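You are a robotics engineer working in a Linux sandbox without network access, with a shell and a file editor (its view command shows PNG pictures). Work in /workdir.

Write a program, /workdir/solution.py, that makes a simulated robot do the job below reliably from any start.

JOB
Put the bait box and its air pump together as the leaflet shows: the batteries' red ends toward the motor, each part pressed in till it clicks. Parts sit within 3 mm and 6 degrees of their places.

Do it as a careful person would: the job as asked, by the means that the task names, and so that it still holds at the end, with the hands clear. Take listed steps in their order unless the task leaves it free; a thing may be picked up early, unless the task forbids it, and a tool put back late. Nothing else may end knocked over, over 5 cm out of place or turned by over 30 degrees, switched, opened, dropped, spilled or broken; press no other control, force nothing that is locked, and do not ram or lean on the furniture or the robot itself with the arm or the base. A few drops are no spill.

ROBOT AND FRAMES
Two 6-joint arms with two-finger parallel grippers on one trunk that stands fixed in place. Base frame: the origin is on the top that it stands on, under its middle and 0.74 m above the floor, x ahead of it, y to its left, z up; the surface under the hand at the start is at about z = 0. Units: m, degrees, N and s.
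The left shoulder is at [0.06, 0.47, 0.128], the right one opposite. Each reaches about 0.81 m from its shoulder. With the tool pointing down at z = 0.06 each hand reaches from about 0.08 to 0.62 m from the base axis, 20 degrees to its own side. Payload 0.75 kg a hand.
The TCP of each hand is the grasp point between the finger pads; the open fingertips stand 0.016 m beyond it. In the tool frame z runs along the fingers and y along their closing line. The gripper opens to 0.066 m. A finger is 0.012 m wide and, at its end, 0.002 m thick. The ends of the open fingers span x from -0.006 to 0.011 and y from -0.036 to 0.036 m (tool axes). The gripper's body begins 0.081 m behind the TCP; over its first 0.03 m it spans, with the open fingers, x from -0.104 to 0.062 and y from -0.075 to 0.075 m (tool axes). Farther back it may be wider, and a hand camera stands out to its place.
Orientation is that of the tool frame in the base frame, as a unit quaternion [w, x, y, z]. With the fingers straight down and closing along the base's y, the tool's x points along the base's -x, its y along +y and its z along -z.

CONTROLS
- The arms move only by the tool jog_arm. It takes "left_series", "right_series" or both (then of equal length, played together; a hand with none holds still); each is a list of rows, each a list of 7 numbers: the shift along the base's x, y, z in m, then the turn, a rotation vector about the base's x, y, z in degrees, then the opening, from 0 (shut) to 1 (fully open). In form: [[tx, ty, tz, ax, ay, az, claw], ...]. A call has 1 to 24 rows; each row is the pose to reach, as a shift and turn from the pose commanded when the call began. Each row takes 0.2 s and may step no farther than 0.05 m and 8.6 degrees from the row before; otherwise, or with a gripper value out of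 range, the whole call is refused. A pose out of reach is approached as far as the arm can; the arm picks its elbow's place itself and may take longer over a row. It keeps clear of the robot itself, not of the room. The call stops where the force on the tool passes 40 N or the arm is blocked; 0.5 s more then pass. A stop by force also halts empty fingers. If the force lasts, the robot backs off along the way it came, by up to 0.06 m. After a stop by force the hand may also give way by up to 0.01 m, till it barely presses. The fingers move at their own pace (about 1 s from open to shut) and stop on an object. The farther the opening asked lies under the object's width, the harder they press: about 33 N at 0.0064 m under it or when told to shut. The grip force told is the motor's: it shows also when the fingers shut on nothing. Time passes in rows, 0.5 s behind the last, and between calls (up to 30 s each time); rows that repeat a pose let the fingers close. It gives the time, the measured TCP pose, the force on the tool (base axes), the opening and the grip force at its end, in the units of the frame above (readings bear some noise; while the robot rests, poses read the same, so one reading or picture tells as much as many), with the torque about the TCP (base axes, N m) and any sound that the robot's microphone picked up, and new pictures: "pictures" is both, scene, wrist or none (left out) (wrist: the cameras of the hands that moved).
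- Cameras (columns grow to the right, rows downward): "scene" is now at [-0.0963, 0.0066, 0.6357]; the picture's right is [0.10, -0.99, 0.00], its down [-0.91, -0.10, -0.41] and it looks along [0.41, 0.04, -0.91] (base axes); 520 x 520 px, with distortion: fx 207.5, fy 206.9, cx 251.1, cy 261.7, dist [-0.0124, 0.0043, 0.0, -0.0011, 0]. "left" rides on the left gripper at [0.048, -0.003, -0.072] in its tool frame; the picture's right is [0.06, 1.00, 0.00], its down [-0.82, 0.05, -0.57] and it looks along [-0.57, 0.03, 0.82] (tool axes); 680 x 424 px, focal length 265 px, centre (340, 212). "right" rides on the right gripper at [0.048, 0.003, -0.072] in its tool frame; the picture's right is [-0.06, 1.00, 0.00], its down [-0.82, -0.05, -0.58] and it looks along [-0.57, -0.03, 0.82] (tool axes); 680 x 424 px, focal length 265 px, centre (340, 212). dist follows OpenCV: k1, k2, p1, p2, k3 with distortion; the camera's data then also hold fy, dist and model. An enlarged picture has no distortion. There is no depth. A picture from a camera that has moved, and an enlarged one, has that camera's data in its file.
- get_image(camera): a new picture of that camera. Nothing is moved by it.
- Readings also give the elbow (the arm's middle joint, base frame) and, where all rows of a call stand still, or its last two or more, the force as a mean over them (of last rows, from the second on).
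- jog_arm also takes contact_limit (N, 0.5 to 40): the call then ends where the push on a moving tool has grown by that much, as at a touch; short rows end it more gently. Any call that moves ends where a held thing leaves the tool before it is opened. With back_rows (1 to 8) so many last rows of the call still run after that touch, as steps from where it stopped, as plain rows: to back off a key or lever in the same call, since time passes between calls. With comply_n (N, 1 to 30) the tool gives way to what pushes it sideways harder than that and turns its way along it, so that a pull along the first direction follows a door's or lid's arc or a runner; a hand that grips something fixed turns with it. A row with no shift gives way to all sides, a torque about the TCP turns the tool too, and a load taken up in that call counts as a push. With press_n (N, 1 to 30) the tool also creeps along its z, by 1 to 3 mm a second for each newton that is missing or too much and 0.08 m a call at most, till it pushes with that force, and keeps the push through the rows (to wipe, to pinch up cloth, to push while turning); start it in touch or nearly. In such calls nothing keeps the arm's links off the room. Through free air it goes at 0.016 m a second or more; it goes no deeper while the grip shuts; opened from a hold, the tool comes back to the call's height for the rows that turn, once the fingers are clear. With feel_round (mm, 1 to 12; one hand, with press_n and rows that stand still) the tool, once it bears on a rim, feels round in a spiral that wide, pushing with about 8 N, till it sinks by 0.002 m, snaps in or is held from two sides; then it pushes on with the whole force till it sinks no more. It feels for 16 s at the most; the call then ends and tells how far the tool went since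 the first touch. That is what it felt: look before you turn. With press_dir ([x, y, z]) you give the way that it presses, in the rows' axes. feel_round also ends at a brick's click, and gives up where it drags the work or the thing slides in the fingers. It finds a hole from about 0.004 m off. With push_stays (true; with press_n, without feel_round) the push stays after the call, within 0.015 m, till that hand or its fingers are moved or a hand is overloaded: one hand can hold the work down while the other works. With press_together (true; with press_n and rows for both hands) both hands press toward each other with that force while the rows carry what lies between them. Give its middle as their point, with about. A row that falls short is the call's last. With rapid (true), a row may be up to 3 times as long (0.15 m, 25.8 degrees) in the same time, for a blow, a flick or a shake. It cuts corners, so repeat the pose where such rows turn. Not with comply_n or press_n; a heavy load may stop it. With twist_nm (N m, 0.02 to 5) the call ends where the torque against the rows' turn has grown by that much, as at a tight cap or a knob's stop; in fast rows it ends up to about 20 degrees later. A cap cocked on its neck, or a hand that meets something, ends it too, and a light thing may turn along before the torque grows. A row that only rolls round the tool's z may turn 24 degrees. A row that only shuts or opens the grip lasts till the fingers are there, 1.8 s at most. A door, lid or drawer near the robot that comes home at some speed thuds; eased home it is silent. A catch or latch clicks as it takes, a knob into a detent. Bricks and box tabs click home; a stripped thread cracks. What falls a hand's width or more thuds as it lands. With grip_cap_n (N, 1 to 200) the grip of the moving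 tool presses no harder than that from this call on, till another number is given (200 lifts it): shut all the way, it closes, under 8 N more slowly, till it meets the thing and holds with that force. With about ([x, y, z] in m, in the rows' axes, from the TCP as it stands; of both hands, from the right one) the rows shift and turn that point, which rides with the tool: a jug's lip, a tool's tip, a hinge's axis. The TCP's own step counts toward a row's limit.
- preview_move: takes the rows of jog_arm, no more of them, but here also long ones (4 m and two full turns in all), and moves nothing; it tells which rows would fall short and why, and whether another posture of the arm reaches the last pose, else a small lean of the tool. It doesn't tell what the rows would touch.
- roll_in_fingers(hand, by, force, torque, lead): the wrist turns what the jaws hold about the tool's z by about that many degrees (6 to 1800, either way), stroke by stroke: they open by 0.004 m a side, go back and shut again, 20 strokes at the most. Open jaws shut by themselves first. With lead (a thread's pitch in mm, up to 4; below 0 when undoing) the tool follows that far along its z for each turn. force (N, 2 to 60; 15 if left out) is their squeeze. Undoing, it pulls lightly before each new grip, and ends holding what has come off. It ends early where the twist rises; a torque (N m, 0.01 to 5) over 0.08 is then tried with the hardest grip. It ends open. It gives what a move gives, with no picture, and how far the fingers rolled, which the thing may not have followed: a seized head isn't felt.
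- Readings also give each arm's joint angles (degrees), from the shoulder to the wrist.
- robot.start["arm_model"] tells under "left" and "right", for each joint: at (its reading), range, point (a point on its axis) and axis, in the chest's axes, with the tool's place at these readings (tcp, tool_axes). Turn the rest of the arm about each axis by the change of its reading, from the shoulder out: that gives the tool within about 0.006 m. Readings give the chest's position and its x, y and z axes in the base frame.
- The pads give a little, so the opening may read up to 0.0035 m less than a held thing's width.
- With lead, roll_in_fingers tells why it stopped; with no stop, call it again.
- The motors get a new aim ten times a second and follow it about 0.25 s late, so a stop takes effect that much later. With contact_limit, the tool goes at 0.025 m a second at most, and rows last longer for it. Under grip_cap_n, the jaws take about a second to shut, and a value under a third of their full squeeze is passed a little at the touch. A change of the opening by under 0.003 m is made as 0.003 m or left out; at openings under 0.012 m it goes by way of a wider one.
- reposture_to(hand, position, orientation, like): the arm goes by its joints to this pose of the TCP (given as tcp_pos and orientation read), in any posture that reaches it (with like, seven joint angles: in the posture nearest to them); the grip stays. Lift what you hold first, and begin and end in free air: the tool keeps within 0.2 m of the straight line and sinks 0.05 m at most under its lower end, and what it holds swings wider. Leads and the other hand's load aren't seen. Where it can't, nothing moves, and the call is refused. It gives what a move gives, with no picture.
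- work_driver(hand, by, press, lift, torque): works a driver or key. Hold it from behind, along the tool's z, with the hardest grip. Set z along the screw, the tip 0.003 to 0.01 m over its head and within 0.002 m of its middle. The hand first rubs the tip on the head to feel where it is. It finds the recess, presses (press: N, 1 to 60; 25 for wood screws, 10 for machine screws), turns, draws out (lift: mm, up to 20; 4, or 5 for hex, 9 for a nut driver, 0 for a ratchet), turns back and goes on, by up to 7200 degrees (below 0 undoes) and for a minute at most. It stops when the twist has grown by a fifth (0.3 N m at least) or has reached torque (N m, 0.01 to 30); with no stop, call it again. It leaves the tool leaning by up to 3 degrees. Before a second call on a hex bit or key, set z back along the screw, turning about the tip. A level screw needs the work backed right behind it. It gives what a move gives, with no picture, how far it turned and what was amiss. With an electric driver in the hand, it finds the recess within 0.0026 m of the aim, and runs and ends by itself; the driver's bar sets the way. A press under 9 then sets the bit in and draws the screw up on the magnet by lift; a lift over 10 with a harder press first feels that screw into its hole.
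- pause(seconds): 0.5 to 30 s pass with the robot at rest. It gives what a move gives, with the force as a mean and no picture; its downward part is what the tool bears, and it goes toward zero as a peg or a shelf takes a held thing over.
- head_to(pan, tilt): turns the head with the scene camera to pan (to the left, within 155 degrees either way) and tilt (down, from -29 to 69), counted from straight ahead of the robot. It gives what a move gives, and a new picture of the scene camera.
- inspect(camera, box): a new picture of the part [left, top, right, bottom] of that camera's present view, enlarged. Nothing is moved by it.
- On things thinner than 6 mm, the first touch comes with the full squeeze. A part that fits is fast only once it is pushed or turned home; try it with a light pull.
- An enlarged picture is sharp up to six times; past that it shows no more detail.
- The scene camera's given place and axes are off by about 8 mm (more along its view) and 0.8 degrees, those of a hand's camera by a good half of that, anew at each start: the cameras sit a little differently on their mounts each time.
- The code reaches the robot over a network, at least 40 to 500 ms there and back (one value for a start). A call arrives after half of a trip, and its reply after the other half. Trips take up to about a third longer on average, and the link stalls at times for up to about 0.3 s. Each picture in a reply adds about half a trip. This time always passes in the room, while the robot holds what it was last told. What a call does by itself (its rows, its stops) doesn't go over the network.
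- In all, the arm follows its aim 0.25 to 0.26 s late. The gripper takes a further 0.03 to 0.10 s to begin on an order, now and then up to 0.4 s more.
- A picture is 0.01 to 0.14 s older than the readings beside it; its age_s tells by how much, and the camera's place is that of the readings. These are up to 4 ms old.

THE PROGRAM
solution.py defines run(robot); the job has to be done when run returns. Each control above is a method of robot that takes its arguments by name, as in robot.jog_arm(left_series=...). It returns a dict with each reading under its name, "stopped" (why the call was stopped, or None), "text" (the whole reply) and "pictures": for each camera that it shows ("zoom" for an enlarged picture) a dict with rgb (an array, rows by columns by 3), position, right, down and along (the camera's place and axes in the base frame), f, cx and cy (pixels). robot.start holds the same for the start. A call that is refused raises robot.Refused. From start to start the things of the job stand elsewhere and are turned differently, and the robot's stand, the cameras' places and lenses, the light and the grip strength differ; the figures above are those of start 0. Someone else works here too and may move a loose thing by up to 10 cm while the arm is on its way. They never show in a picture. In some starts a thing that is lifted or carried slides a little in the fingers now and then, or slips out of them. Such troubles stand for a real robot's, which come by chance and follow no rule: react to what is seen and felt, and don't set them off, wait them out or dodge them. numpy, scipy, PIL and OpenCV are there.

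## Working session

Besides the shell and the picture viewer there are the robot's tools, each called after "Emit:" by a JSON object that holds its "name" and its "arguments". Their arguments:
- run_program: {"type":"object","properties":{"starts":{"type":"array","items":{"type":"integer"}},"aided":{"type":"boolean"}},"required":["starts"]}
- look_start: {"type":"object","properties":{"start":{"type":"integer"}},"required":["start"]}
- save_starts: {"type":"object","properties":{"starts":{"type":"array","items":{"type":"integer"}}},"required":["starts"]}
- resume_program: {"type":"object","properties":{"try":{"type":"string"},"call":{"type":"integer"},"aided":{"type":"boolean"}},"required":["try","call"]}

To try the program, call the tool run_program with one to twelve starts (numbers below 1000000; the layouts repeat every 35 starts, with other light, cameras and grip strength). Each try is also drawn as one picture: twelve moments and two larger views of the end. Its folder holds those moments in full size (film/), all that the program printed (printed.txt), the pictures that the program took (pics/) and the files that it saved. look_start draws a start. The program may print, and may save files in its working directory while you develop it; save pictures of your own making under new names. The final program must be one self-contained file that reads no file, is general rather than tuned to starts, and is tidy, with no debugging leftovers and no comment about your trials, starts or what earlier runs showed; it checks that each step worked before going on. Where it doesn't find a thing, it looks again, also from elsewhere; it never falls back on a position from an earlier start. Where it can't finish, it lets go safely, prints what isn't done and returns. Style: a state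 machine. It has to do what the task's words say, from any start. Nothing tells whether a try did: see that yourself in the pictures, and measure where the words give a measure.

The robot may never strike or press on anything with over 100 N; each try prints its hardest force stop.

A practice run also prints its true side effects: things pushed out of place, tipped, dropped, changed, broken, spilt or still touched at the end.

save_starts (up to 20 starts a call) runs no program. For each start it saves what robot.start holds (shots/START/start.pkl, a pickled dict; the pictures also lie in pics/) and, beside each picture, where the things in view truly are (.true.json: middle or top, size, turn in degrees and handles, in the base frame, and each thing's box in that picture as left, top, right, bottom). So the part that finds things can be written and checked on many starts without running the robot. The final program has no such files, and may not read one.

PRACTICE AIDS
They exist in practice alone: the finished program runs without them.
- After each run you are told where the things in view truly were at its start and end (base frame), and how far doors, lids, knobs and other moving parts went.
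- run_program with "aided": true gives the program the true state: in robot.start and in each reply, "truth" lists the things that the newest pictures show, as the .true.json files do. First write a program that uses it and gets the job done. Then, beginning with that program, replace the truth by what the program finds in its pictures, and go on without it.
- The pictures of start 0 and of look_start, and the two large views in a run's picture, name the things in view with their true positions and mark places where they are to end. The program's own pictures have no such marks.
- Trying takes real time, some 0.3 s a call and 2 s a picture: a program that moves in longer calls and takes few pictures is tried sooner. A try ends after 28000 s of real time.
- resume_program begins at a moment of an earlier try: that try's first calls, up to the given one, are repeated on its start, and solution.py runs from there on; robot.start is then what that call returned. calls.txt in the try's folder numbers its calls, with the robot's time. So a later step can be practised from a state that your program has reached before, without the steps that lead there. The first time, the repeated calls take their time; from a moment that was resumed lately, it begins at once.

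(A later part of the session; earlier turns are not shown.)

```bash
cd /workdir && wc -l src/*.py && cat src/j_job.py
```

```text
    88 src/a_geom.py
   165 src/b_shape.py
    70 src/c_parts.py
   252 src/d_vision.py
   155 src/e_kin.py
   231 src/f_arm.py
   294 src/g_plan.py
   178 src/h_find.py
   231 src/i_cell.py
   436 src/j_job.py
  2100 total


# ---------------------------------------------------------------- the job as a state machine

State = Enum('State', 'SURVEY CHOOSE SEARCH TAKE CARRY SET_DOWN INSERT PUSH CHECK PRESS RECOVER FINISH DONE')

# The narrow passages on a part's way in: the height over its seat to aim from, and the height to feed it down to.
PASSAGES = {'lid': [(11, 2)], 'pump': [(8, 1)], 'battery': [(24, 14)], 'cover': [(38, 28), (24, 14)],
            'pipe': [(75, 58), (16, 5)], 'plug': [(12, 3)]}
THROUGH = 2.5 * MM
# How far over its seat a part may stand, and how far it may lean, when only the click is wanting.
PROUD = {'lid': (4, 5), 'pump': (3, 5), 'battery': (9, 5), 'cover': (4, 5), 'pipe': (6, 9), 'plug': (4, 5)}
# Along x and y and about z: how far a seat may be from where it is seen, and the play that a part has in it.
BIAS, WINDOW = np.array([1.2 * MM, 1.2 * MM, 0.6 * DEG]), np.array([1 * MM, 1 * MM, 1 * DEG])
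GENTLE, FIRM = 6, 34
CATCHES_PER_HOLD, PRESSES_PER_HOLD = 7, 2
# How often a state may be tried for one part before the job is given up.
PATIENCE = {State.SEARCH: 8, State.CHOOSE: 30, State.TAKE: 16, State.INSERT: 50, State.PRESS: 8}


def misfit(part, frame):
    """How a part stands to a frame, in that frame's axes: the shift of its pivot, and its turn."""
    relative = inverse(frame) @ part.frame
    rotation = turn_vector(relative[:3, :3]) * {'battery': 1 - X, 'plug': 1 - Z}.get(part.name, 1)
    return carry(relative, part.pivot) - part.pivot, rotation


def best_dodge(catches):
    """The offset from the seat as seen that is likeliest to let a part in, given the offsets at which it has caught."""
    biases = np.random.default_rng(len(catches)).normal(size=(1000, 3)) * BIAS

    def chances(offsets):
        return np.exp(-0.5 * norm((np.array(offsets)[:, None] - biases) / WINDOW) ** 2)

    return biases[(chances(biases) @ (1 - 0.9 * chances(catches)).prod(0)).argmax()]


class Job:
    """Each state is a method that does one piece of the work, checks it and names the next state."""

    def __init__(self, robot):
        self.cell = Cell(robot)
        self.rig = self.cell.rig
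        self.visits, self.trouble = Counter(), None
        self.part = self.arm = self.hold = self.goal = self.lid_seat = None
        self.box_moves, self.presses, self.mishaps, self.clicks, self.catches = 0, 0, 0, 0, []

    def run(self):
        state = State.SURVEY
        while state is not State.DONE and self.mishaps < 12:
            self.visits[state] += 1
            if state in PATIENCE and any(self.visits[tried] > limit for tried, limit in PATIENCE.items()):
                state = State.FINISH
            try:
                state = getattr(self, state.name.lower())()
            except (Trouble, ValueError, cv2.error) as trouble:
                self.trouble, self.mishaps, state = trouble, self.mishaps + 1, State.RECOVER
        left = ', '.join(part.name for name in SEATS for part in self.cell.named(name) if not part.seated)
        print(f'Not clicked in: {left}. Last trouble: {self.trouble}.' if left else 'All parts are clicked in.')

    # ------------------------------------------------------------ what the states share

    @property
    def parent(self):
        return self.cell.seat_of(self.part)

    @property
    def target(self):
        """Where the part in work is to go: its seat as that now stands, or a place on the table."""
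        return self.goal if self.part.seat is None else self.parent.frame @ self.part.seat

    @property
    def height(self):
        return misfit(self.part, self.target)[0][2]

    def effort_as_held(self, frames, bodies=()):
        """The cost of bringing the part to just over each of these poses, in the hold that it really has."""
        hold = replace(self.hold, frame=inverse(self.part.place))
        return effort([self.arm], [hold], pose(GRAZE * Z) @ np.array(frames), bodies).ravel()

    def over_target(self, rise):
        """The tool's pose that holds the part so high over its target, and aside of where it has caught."""
        x, y, yaw = best_dodge(self.catches) if self.catches else (0, 0, 0)
        aside = pose(self.part.pivot + (x, y, 0), turn(yaw * Z)) @ pose(-self.part.pivot)
        return shifted(self.target @ aside, rise * Z) @ inverse(self.part.place)

    @property
    def clicked(self):
        return self.rig.clicks > self.clicks

    def gripping(self, margin):
        return abs(self.arm.read('grip_width') - self.hold.width) < min(margin, 0.7 * self.hold.width)

    def watch(self):
        """Measure the held part and what is to take it; tells if that is where it was thought to be.

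        Where the hand hides the part from both cameras, the width of the grip has to vouch for it.
        """
        cell = self.cell
        for _ in range(2):
            verdicts = cell.look(self.arm, self.part, cell.box)
            if not verdicts[self.part] and (self.part.doubted or not self.gripping(3 * MM)):
                raise Trouble(f'the {self.part.name} is not seen in the hand')
            seen = verdicts[self.parent], verdicts[cell.marker(cell.box)]
            if True in seen or False not in seen:
                return True
            cell.box.loosen(16 * JOSTLED)
        return False

    def feed(self, rise, force, beyond):
        clicked = self.arm.sink(self.over_target(rise), force, beyond)
        self.cell.box.loosen(JOSTLED)
        self.part.loosen(SLIDING)
        if clicked:
            self.part.put(self.arm.tool, self.target, LET_GO)
        else:
            self.watch()
        return clicked

    def in_mouth(self):
        (shift, rotation), (height, lean) = misfit(self.part, self.target), PROUD[self.part.name]
        return norm(shift[:2]) < 3 * MM and shift[2] < height * MM and norm(rotation) < lean * DEG

    def note_catch(self):
        """Keep in mind where the part has caught on an edge; after many catches, give up this hold."""
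        shift, rotation = misfit(self.part, self.target)
        self.catches.append((*shift[:2], rotation[2]))
        self.trouble = f'the {self.part.name} caught on an edge'
        if len(self.catches) >= CATCHES_PER_HOLD:
            self.arm.shunned.append((self.target @ self.hold.frame, 3))
            raise Trouble(self.trouble)

    def draw_back(self, above=None):
        """Raise the part till all of it is over a passage, by default the last one."""
        above = above or PASSAGES[self.part.name][-1][0] * MM
        rise = max(above - self.height, 0) + 0.004 + 0.06 * norm(misfit(self.part, self.target)[1][:2])
        self.arm.move(shifted(self.arm.tool.frame, rise * Z), pace=0.005)
        self.part.loosen(SLIDING)

    def let_go(self, parent):
        arm, part = self.arm, self.part
        part.put(parent, part.frame, LET_GO)
        arm.load = None
        arm.grip(self.hold.width + 0.012)
        arm.move(arm.tool.frame @ STAND_OFF)
        arm.grip(OPEN)

    def lift_clear(self):
        """Raise the load straight up till it is clear of everything."""
        arm, rises = self.arm, np.arange(0, 0.11, 0.01)
        gaps = clearance(arm.load.body.shell() + rises[:, None, None] * Z, 0, self.cell.bodies(arm.load), ample=0.02)
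        arm.move(shifted(arm.tool.frame, rises[gaps.argmax()] * Z), pace=0.008)

    def aim_at_table(self):
        """Make the nearest place where the hand can lay the part down its target."""
        part, bodies = self.part, self.cell.bodies(self.part)
        places, tolls = free_places(part.name, bodies, *RELAY_GRID)
        costs = self.effort_as_held(places) + tolls + 5 * norm(places[:, :3, 3] - part.frame[:3, 3])
        nearest = np.argsort(costs)[:40]
        costs = costs[nearest] + self.effort_as_held(places[nearest], bodies)
        if np.isinf(costs.min(initial=np.inf)):
            raise Trouble(f'there is no place to lay the {part.name} down')
        part.seat, self.goal, self.catches = None, places[nearest[costs.argmin()]], []

    def free_seats(self, part):
        """The seats that a part may go to; one that already lies in a seat keeps it."""
        if part.parent or part is self.cell.lid:
            return [part.seat if part.parent else self.lid_seat]
        taken = [other.seat[:3, 3] for other in self.cell.named(part.name) if other.seated]
        return [seat for slot in SEATS[part.name][1] for seat in slot
                if all(norm(seat[:3, 3] - spot) > MM for spot in taken)]

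    def begin(self, part, transfer, seat):
        self.part, self.arm, self.hold, self.goal = part, transfer.arm, transfer.hold, transfer.goal
        part.seat, self.catches, self.presses, self.mishaps = seat, [], 0, 0
        if not part.parent:
            self.clicks = self.rig.clicks
        return State.TAKE

    # ------------------------------------------------------------ the states

    def survey(self):
        """Find everything, and learn the errors of the arms and the cameras."""
        self.cell.make_way()
        self.rig.turn_head(0, 58)
        self.cell.locate_leaflet()
        self.cell.scan()
        for arm in self.rig.arms:
            self.cell.calibrate(arm)
        self.cell.locate_leaflet()
        return State.SEARCH if self.cell.missing() else State.CHOOSE

    def search(self):
        """Look for what is missing: from where the hand is, from above with the arms away, then from elsewhere."""
        cell = self.cell
        for arm in cell.abroad:
            cell.discover(self.rig.hand_view(arm))
        if cell.missing():
            cell.make_way()
            cell.scan()
        for arm in self.rig.arms:
            for view in cell.tour(arm, STATIONS + LOOKOUTS) if cell.missing() and not arm.load else ():
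                cell.study(view)
                cell.discover(view)
                if not cell.missing():
                    break
        if cell.missing():
            self.trouble = f'the {cell.missing()[0].name} is not found'
        if self.arm and self.arm.load:
            return State.CARRY
        unjudged = self.part and self.part.parent and self.part.root.found and not self.part.seated
        return State.CHECK if unjudged else State.CHOOSE

    def choose(self):
        """Pick the next part in the leaflet's order, and the arm, the hold and the goal for it."""
        cell, box, arms = self.cell, self.cell.box, self.rig.arms
        name = next((name for name in SEATS if not all(part.seated for part in cell.named(name))), None)
        if name is None:
            return State.FINISH
        for thing in cell.parts:
            marker = cell.marker(thing)
            in_doubt = thing.found and marker.doubted and not thing.parent
            if in_doubt and cell.study(cell.overhead(thing))[marker] is False:
                thing.found = False
                return State.SEARCH
        parts = [part for part in cell.named(name) if not part.seated and part.root.found]
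        if not parts or not box.found:
            return State.SEARCH
        if name == 'lid':
            loose = [part.body for kind in SEATS for part in cell.named(kind) if part.found]
            transfer, self.lid_seat = best_site(arms, box.frame, loose, cell.bodies(*cell.parts), self.box_moves < 2)
            if transfer.arm and not cell.lid.parent:
                self.box_moves += 1
                return self.begin(box, transfer, None)
        parts = [part for part in parts if part.parent] or parts
        free = self.free_seats(parts[0])
        goals = [cell.seat_of(parts[0]).frame @ seat for seat in free]
        options = {part: next_transfer(arms, name, part.frame, goals, cell.bodies(part)) for part in parts}
        part, transfer = min(options.items(), key=lambda option: option[1].cost)
        if not transfer.arm:
            self.trouble = f'no hand can bring the {name} to its place'
            return State.FINISH
        seat = next((seat for seat, goal in zip(free, goals) if goal is transfer.goal), None)
        return self.begin(part, transfer, seat)

    def take(self):
        """Close in on the part under the hand camera's eye, grip it and lift it."""
        cell, arm, part, hold = self.cell, self.arm, self.part, self.hold
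        planned = part.frame

        def grasp(back=0.0):
            return part.frame @ hold.frame @ pose(-back * Z)

        def still_there():
            if cell.look(arm, part)[part] is False:
                cell.lose(part)
            shift, rotation = misfit(part, planned)
            return part.root.found and norm(shift) < 0.02 and norm(rotation) < 15 * DEG

        cell.make_way(arm)
        cell.travel(arm, grasp(0.07), then=grasp())
        if not still_there():
            return State.CHOOSE
        arm.grip(hold.opening)
        arm.move(grasp(0.034))
        if not still_there():
            raise Trouble(f'the {part.name} has moved')
        arm.shunned.append((grasp(), 2))
        arm.settle(grasp(0.02), sideways=1.5 * MM, angle=1 * DEG)
        arm.settle(grasp(), sideways=1 * MM, upright=1.5 * MM, angle=1 * DEG)
        arm.grip(0)
        if not self.gripping(5 * MM):
            part.doubted = True
            raise Trouble(f'the fingers missed the {part.name}')
        if cell.stand.parent is part:
            cell.stand.put(None, cell.stand.frame, EXACT)
            cell.stand.found = True
        in_seat = part.parent and part.seat is not None
        part.put(arm.tool, part.frame, GRIPPED)
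        arm.load = part
        if in_seat:
            self.draw_back()
            return State.INSERT
        upward = part.frame[:3, 2] if part is cell.pipe and part.frame[2, 2] > 0.9 else Z
        arm.move(shifted(arm.tool.frame, hold.lift * upward), pace=0.01)
        part.loosen(SLIDING)
        cell.look(arm, part)
        return State.CARRY

    def carry(self):
        """Bring the part over its target; if the hold it really has won't do there, over a free place instead."""
        cell, arm, part = self.cell, self.arm, self.part
        if part.seat is not None and not cell.box.found:
            return State.SEARCH
        if (self.mishaps > 1 or len(self.catches) >= CATCHES_PER_HOLD
                or np.isinf(self.effort_as_held([self.target], cell.bodies(part))[0])):
            with suppress(Trouble):
                self.aim_at_table()
        cell.make_way(arm)
        cell.travel(arm, self.over_target(self.hold.lift + 0.015), then=self.over_target(0))
        if part.seat is None:
            return State.SET_DOWN
        cell.box.found = self.watch()
        return State.INSERT if cell.box.found else State.SEARCH

    def set_down(self):
        """Lower the part till the table bears it; by feel alone if it can't be seen in the hand."""
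        cell, arm, part = self.cell, self.arm, self.part
        seen = self.mishaps < 3 and cell.look(arm, part)[part]
        if seen:
            arm.settle(self.over_target(0.008), sideways=1.5 * MM, angle=1 * DEG)
        if self.mishaps < 7:
            arm.sink(self.over_target(0), GENTLE, beyond=(6 if seen else 25) * MM)
        self.let_go(None)
        part.put(None, nudged(self.goal, difference(part.frame, self.goal) * (1, 1, 0, 0, 0, 1)), LAID_DOWN)
        if not cell.look(arm, part)[part]:
            cell.lose(part)
        return State.CHOOSE

    def insert(self):
        """Feed the part gently through the next narrow passage."""
        arm, part = self.arm, self.part
        ahead = [passage for passage in np.array(PASSAGES[part.name]) * MM if self.height > passage[1] + THROUGH]
        if not ahead:
            return State.PUSH
        above, through = ahead[0]
        arm.settle(self.over_target(np.clip(self.height, above, above + 0.008)), sideways=1 * MM)
        if not self.watch():
            raise Trouble('the box is not where it was')
        arm.settle(self.over_target(above), sideways=0.5 * MM)
        if self.feed(through, GENTLE, 0):
            self.let_go(self.parent)
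            return State.CHECK
        if self.height > through + THROUGH or norm(misfit(part, self.target)[1][:2]) > 4.5 * DEG:
            self.note_catch()
            self.draw_back(above)
        return State.INSERT

    def push(self):
        """Push the part home in the grip; let go once it is in its seat's mouth.

        A pipe that is held by its tube would twist: it is left on the nozzle, to be taken anew by its bar.
        """
        if self.part is self.cell.pipe and norm(self.hold.frame[:2, 3] - self.part.pivot[:2]) > 0.03:
            self.feed(1.5 * MM, GENTLE, 0)
            self.presses = PRESSES_PER_HOLD
        else:
            self.feed(0, FIRM, 6 * MM)
        if not self.in_mouth():
            self.note_catch()
            self.draw_back()
            return State.INSERT
        self.let_go(self.parent)
        return State.CHECK

    def check(self):
        """Judge the part that was let go: it has to have clicked, and to be seen in its place."""
        cell, part = self.cell, self.part
        if self.clicked:
            part.put(self.parent, self.target, CLICKED)
        verdicts = cell.look(self.arm, part, cell.box)
        if not verdicts[part]:
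            cell.make_way()
            verdicts = cell.look(self.arm, part, cell.box)
        if verdicts[part] is False:
            cell.lose(cell.box if verdicts[cell.marker(cell.box)] is False else part)
            return State.SEARCH
        shift, rotation = misfit(part, self.target)
        if self.clicked and norm(shift) < 3 * MM and norm(rotation) < 6 * DEG:
            part.seated, self.visits = True, Counter()
            return State.CHOOSE
        self.trouble = f'the {part.name} did not click in'
        return State.PRESS if self.in_mouth() and self.presses < PRESSES_PER_HOLD else State.CHOOSE

    def press(self):
        """Push the part home with the fingertips, which bear more than a grip does."""
        cell, part, arms, choices = self.cell, self.part, self.rig.arms, PRESSES[self.part.name]
        self.presses += 1
        costs = effort(arms, choices, [self.target], cell.bodies(part))
        push = cheapest(arms, choices, costs + [[[arm is not self.arm]] for arm in arms], [self.target])
        if not push.arm:
            return State.CHOOSE
        arm = self.arm = push.arm

        def spot(rise):
            return shifted(self.target @ push.hold.frame, (self.height + rise) * Z)

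        cell.make_way(arm)
        cell.travel(arm, spot(0.05), then=spot(0))
        if cell.look(arm, part)[part] is False:
            return State.CHECK
        arm.grip(push.hold.opening)
        arm.settle(spot(0.02), sideways=1.5 * MM)
        arm.settle(spot(0.006), sideways=1 * MM)
        arm.sink(spot(0), FIRM, beyond=0.01)
        arm.move(spot(0.06))
        arm.grip(OPEN)
        cell.box.loosen(JOSTLED)
        part.loosen(LET_GO)
        return State.CHECK

    def recover(self):
        """Get the hand clear after a mishap, and find out what it still holds."""
        arm = self.arm
        if arm is None:
            return State.SURVEY
        if arm.load and not self.gripping(8 * MM):
            self.cell.lose(arm.load)
            arm.load = None
        if arm.load and self.clicked:
            self.let_go(self.parent)
            return State.CHECK
        if arm.load and self.mishaps > 4:
            self.part.seat, self.goal, self.catches = None, shifted(self.part.frame, -self.part.frame[2, 3] * Z), []
            return State.SET_DOWN
        if arm.load:
            self.lift_clear()
            return State.CARRY
        if arm.read('gripper_force') > 5:
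            arm.grip(arm.read('grip_width') + 0.012)
        if arm.tool.frame[2, 3] < 0.2:
            arm.move(arm.tool.frame @ STAND_OFF)
        arm.grip(OPEN)
        return State.SEARCH if self.cell.missing() else State.CHOOSE

    def finish(self):
        """Lay down whatever is still held, and take the hands away."""
        if self.arm and self.arm.load:
            self.aim_at_table()
            return State.CARRY
        self.cell.make_way()
        return State.DONE


def run(robot):
    Job(robot).run()
```

```bash
cd /workdir && cat src/f_arm.py
```

```text
# ---------------------------------------------------------------- the robot

OPEN = 0.066
UNEXPLAINED = spread(0.7 * MM, 0.2 * DEG)
SHAKEN = spread(3 * MM, 1 * DEG)
AS_LENGTH = np.array([1, 1, 1, 0.2, 0.2, 0.2])
PLAY = np.array([0.09, 0.62, 0.28, 0.15, 0.16, 0.14]) * DEG
STIFFNESS = np.array([350, 350, 350, 55, 55, 55])
SINK_STEP = 2 * MM


class Trouble(Exception):
    """A step did not go as planned."""


class OutOfReach(Trouble):
    """A move was not begun, because the robot foresaw that it would fall short."""


def quaternion_pose(position, wxyz):
    return pose(position, Rotation.from_quat(np.roll(wxyz, -1)).as_matrix())


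class Arm:
    """One arm with its gripper and camera. Goals are true poses; the belief turns them into readings."""

    def __init__(self, rig, side):
        self.rig, self.side, start = rig, side, rig.robot.start
        self.kinematics = Kinematics(start['arm_model'][side], np.array(start['chest position']))
        doubts = [spread(2.5 * MM, (0.4 + 0.6 * Z) * DEG)]
        doubts += [spread(0.3 * MM, (0.1 + offset * axis) * DEG)
                   for offset, axis in zip((0.6, 0.6, 3.5, 3.5, 3.5), Kinematics.AXES[1:])]
        self.joints = []
        for place, doubt in zip(self.kinematics.places, doubts):
            self.joints.append(Link(rig.belief, self.joints[-1] if self.joints else None, place, doubt))
        self.tool = Link(rig.belief, self.joints[-1], pose(), UNEXPLAINED)
        self.reading = quaternion_pose(self.read('tcp_pos'), self.read('orientation'))
        mount = inverse(self.reading) @ camera_frame(start['pictures'][side])
        self.camera = Camera(rig.belief, self.tool, mount, spread(3.5 * MM, 0.5 * DEG))
        self.opening, self.load, self.angles = OPEN, None, None
        self.slack, self.strain, self.shunned = 0 * PLAY, 0 * PLAY, []
        self.track()

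    def read(self, name):
        return self.rig.readings[f'{self.side}_{name}']

    def track(self):
        """Follow the readings. What the joint errors don't explain is forgotten as the hand moves on."""
        reading = quaternion_pose(self.read('tcp_pos'), self.read('orientation'))
        memory = np.exp(-norm(difference(reading, self.reading) * AS_LENGTH) / 0.15)
        self.reading, self.angles = reading, self.kinematics.solve(reading)[0]
        for joint, axis, angle in zip(self.joints, Kinematics.AXES, self.angles):
            joint.motion = pose(axes=turn(axis * angle))
        self.tool.place = nudged(pose(), memory * difference(self.tool.place, pose()))
        self.tool.fade(memory)
        self.tool.loosen((1 - memory ** 2) * UNEXPLAINED)

    def links_at(self, angles):
        """The true frames of the links at these joint readings."""
        return chain([joint.place for joint in self.joints], angles)

    def fingers(self, opening=None):
        opening = self.read('grip_width') if opening is None else opening
        return [Finger(side, opening) for side in (1, -1)]

    def bodies(self):
        """A rough model of the arm, for what it hides in a picture."""
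        width = self.read('grip_width') / MM / 2
        pieces = ((-8, 12), 7, (-4, 16)), ((-18, 18), 16, (-30, -4)), ((-28, 30), 27, (-76, -30))
        fingers = [block(ROBOT, xs, (side * width, side * (width + thickness)), zs)
                   for side in (1, -1) for xs, thickness, zs in pieces]
        hand = Body('hand', [*HAND, *fingers, block(ROBOT, (-112, -55), (-26, 26), (-138, -81))], self.tool.frame)
        beam = [block(ROBOT, (-45, 45), (-45, 45), (-40, 335))]
        return [hand, *(Body('arm', beam, self.joints[k].frame) for k in (1, 2))]

    def posture_for(self, goal):
        """The joint readings at which the tool truly is at the goal."""
        reading = goal
        for _ in range(4):
            reading = reading @ inverse(self.links_at(self.kinematics.solve(reading)[0])[-1] @ self.tool.place) @ goal
        return self.kinematics.solve(reading)[0]

    def rows(self, frames, origin):
        """Rows of a jog, whose rotation vectors run on past a half turn."""
        steps = np.array([difference(frame, origin) for frame in frames])
        for before, vector in zip(steps[:, 3:], steps[1:, 3:]):
            vector[:] = min(vector, vector - 2 * np.pi * unit(vector), key=lambda choice: norm(choice - before))
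        return [[*map(float, step / (1, 1, 1, DEG, DEG, DEG)), self.opening / OPEN] for step in steps]

    def drive(self, postures, push=None):
        """Pass through joint postures, taking up each joint's play wherever it turns round.

        With a push, the soft joints are wound up so that the tool bears straight down with that force.
        """
        frames, last = [self.kinematics.tool(self.angles + self.slack + self.strain)], self.angles
        for posture in postures:
            self.slack, last = np.clip(self.slack + 5 * (posture - last), -PLAY, PLAY), posture
            command = posture + self.slack - (push or 0) * self.kinematics.levers(posture) / STIFFNESS
            frames += line(frames[-1], self.kinematics.tool(command), 0.045, 8 * DEG)
        for first in range(1, len(frames), 20):
            rows = self.rows(frames[first:first + 20], frames[first - 1])
            reply = self.rig.call('jog_arm', **{f'{self.side}_series': rows})
            if reply['stopped'] or 'out of reach' in reply['text']:
                self.slack, self.strain = 0 * PLAY, 0 * PLAY
                raise Trouble(f'the {self.side} arm {reply["stopped"] or "fell short"}')
        self.strain = 0 * PLAY if push is None else command - self.angles - self.slack

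    def reaches(self, postures):
        """Whether the robot would let the arm pass through these postures."""
        picks = np.unique(np.linspace(0, len(postures) - 1, 24).astype(int))
        rows = self.rows([self.kinematics.tool(postures[k]) for k in picks], self.reading)
        return 'fall short' not in self.rig.call('preview_move', **{f'{self.side}_series': rows})['text']

    def move(self, goal, pace=0.02):
        """Go along a straight line."""
        frames = line(self.reading, self.kinematics.tool(self.posture_for(goal)), pace, 5 * DEG)
        self.drive(self.kinematics.solve(np.array(frames))[0])

    def settle(self, goal, sideways=0.6 * MM, upright=2 * MM, angle=0.5 * DEG):
        """Work against the joints' friction till the hand is at the goal."""
        for _ in range(7):
            error = difference(goal, self.tool.frame)
            if norm(error[:2]) < sideways and abs(error[2]) < upright and norm(error[3:]) < angle:
                return
            self.move(goal, pace=0.012)
            if goal[2, 3] < self.tool.frame[2, 3] - 3 * MM and self.read('force')[2] > 15:
                raise Trouble(f'the {self.side} hand met something')

    def sink(self, goal, limit, beyond=0.0):
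        """Go down the vertical through the goal, pushing harder where held up, and unload again.

        It ends at a click, at the limit of force, or that far beyond the goal; it tells whether it clicked.
        """
        push, clicks = 0.0, self.rig.clicks
        for _ in range(120):
            height = self.tool.frame[2, 3] - goal[2, 3]
            if self.rig.clicks > clicks or height < -beyond or push > limit + 2 or self.read('force')[2] > 36:
                break
            self.drive([self.posture_for(shifted(goal, (height - SINK_STEP) * Z))], min(push, limit))
            missing = self.tool.frame[2, 3] - goal[2, 3] - height + SINK_STEP
            push = max(push + min(1.3 * missing / (self.kinematics.levers(self.angles) ** 2 / STIFFNESS).sum(), 3.5), 0)
        self.drive([self.angles] * 2)
        return self.rig.clicks > clicks

    def grip(self, opening):
        self.opening = float(np.clip(opening, 0, OPEN))
        self.drive([self.angles])


class Rig:
    """The robot, its latest readings and the belief."""

    def __init__(self, robot):
        self.robot, self.readings, self.belief = robot, dict(robot.start), Belief()
        self.arms = [Arm(self, side) for side in ('left', 'right')]
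        self.scene = Camera(self.belief, None, pose(), EXACT)
        self.clicks = 0

    def call(self, control, **arguments):
        try:
            reply = getattr(self.robot, control)(**arguments)
        except self.robot.Refused as refusal:
            raise Trouble(f'{control} was refused: {refusal}') from refusal
        self.readings.update(reply)
        self.clicks += any(sound in str(reply.get('heard')) for sound in ('snap', 'click'))
        for arm in self.arms:
            arm.track()
        return reply

    def turn_head(self, pan, tilt):
        picture = self.call('head_to', pan=pan, tilt=tilt)['pictures']['scene']
        self.scene.hang(None, camera_frame(picture), spread(10 * MM, 0.8 * DEG))
        self.overview = View(picture, self.scene)
        self.overview.balance()

    def hand_view(self, arm):
        view = View(self.call('get_image', camera=arm.side)['pictures'][arm.side], arm.camera)
        view.robot = [body for other in self.arms if other is not arm for body in other.bodies()]
        for finger in arm.fingers():
            for hull in finger.hulls:
                view.mask(carry(arm.tool.frame, hull))
        return view

    def scene_view(self, points, margin=8):
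        """An enlarged scene picture that covers these points."""
        self.overview.frame = self.scene.frame
        pixels, size = self.overview.project(points)[0], self.overview.size
        half = np.clip(np.ptp(pixels, axis=0).max() / 2 + margin, size.min() / 12, size.min() / 2)
        centre = np.clip((pixels.min(0) + pixels.max(0)) / 2, half, size - half)
        box = [int(value) for value in np.r_[centre - half, centre + half]]
        view = View(self.call('inspect', camera='scene', box=box)['pictures']['zoom'], self.scene)
        view.robot = [body for arm in self.arms for body in arm.bodies()]
        return view

    def measure(self, link, body, view, others, share=0.6, search=True, again=True):
        """Fit a body that rides on a link to a view, and learn from the fit if it is a good one.

        Returns whether the body is there, or None if the view shows too little of it to tell.
        """
        view.frame, pivot = view.camera.frame, body.frame[:3, 3]
        slopes = link.slopes(pivot) - view.camera.slopes(pivot)
        covariance = slopes @ self.belief.covariance @ slopes.T + spread(0.2 * MM, 0.12 * DEG)
        covariance[:3, :3] += np.outer(pivot - view.eye, pivot - view.eye) * 0.005 ** 2
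        edges = visible_edges(view, [body], others)
        if len(edges.points) < 8:
            return None
        doubt = np.mean(norm(edges.slopes(pivot) @ np.linalg.cholesky(covariance)) / edges.projected()[2])
        needed = 0.02 + 6 * doubt * search
        if edges.extent * share < needed:
            return None
        prior = np.linalg.inv(covariance)
        result = fit([body], body.frame, prior, [view], others, search)
        step = difference(result.frame, body.frame)
        surprising = step @ prior @ step > 30
        if result.share < share or result.length < needed:
            return False
        if surprising and again and result.share > 0.88 and result.length > 0.2:
            for arm in self.arms:
                arm.tool.loosen(SHAKEN)
            return self.measure(link, body, view, others, share, search, again=False)
        if surprising:
            return False
        if again and norm(step * AS_LENGTH) > 0.012:
            # After a long step the slopes are out of date: learn from the view only when they have been taken anew.
            self.belief.correct(slopes, prior, step, 0 * result.evidence)
            return self.measure(link, body.at(link.frame), view, others, share, search, again=False)
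        self.belief.correct(slopes, prior, step, result.evidence)
        view.frame = view.camera.frame
        return True
```

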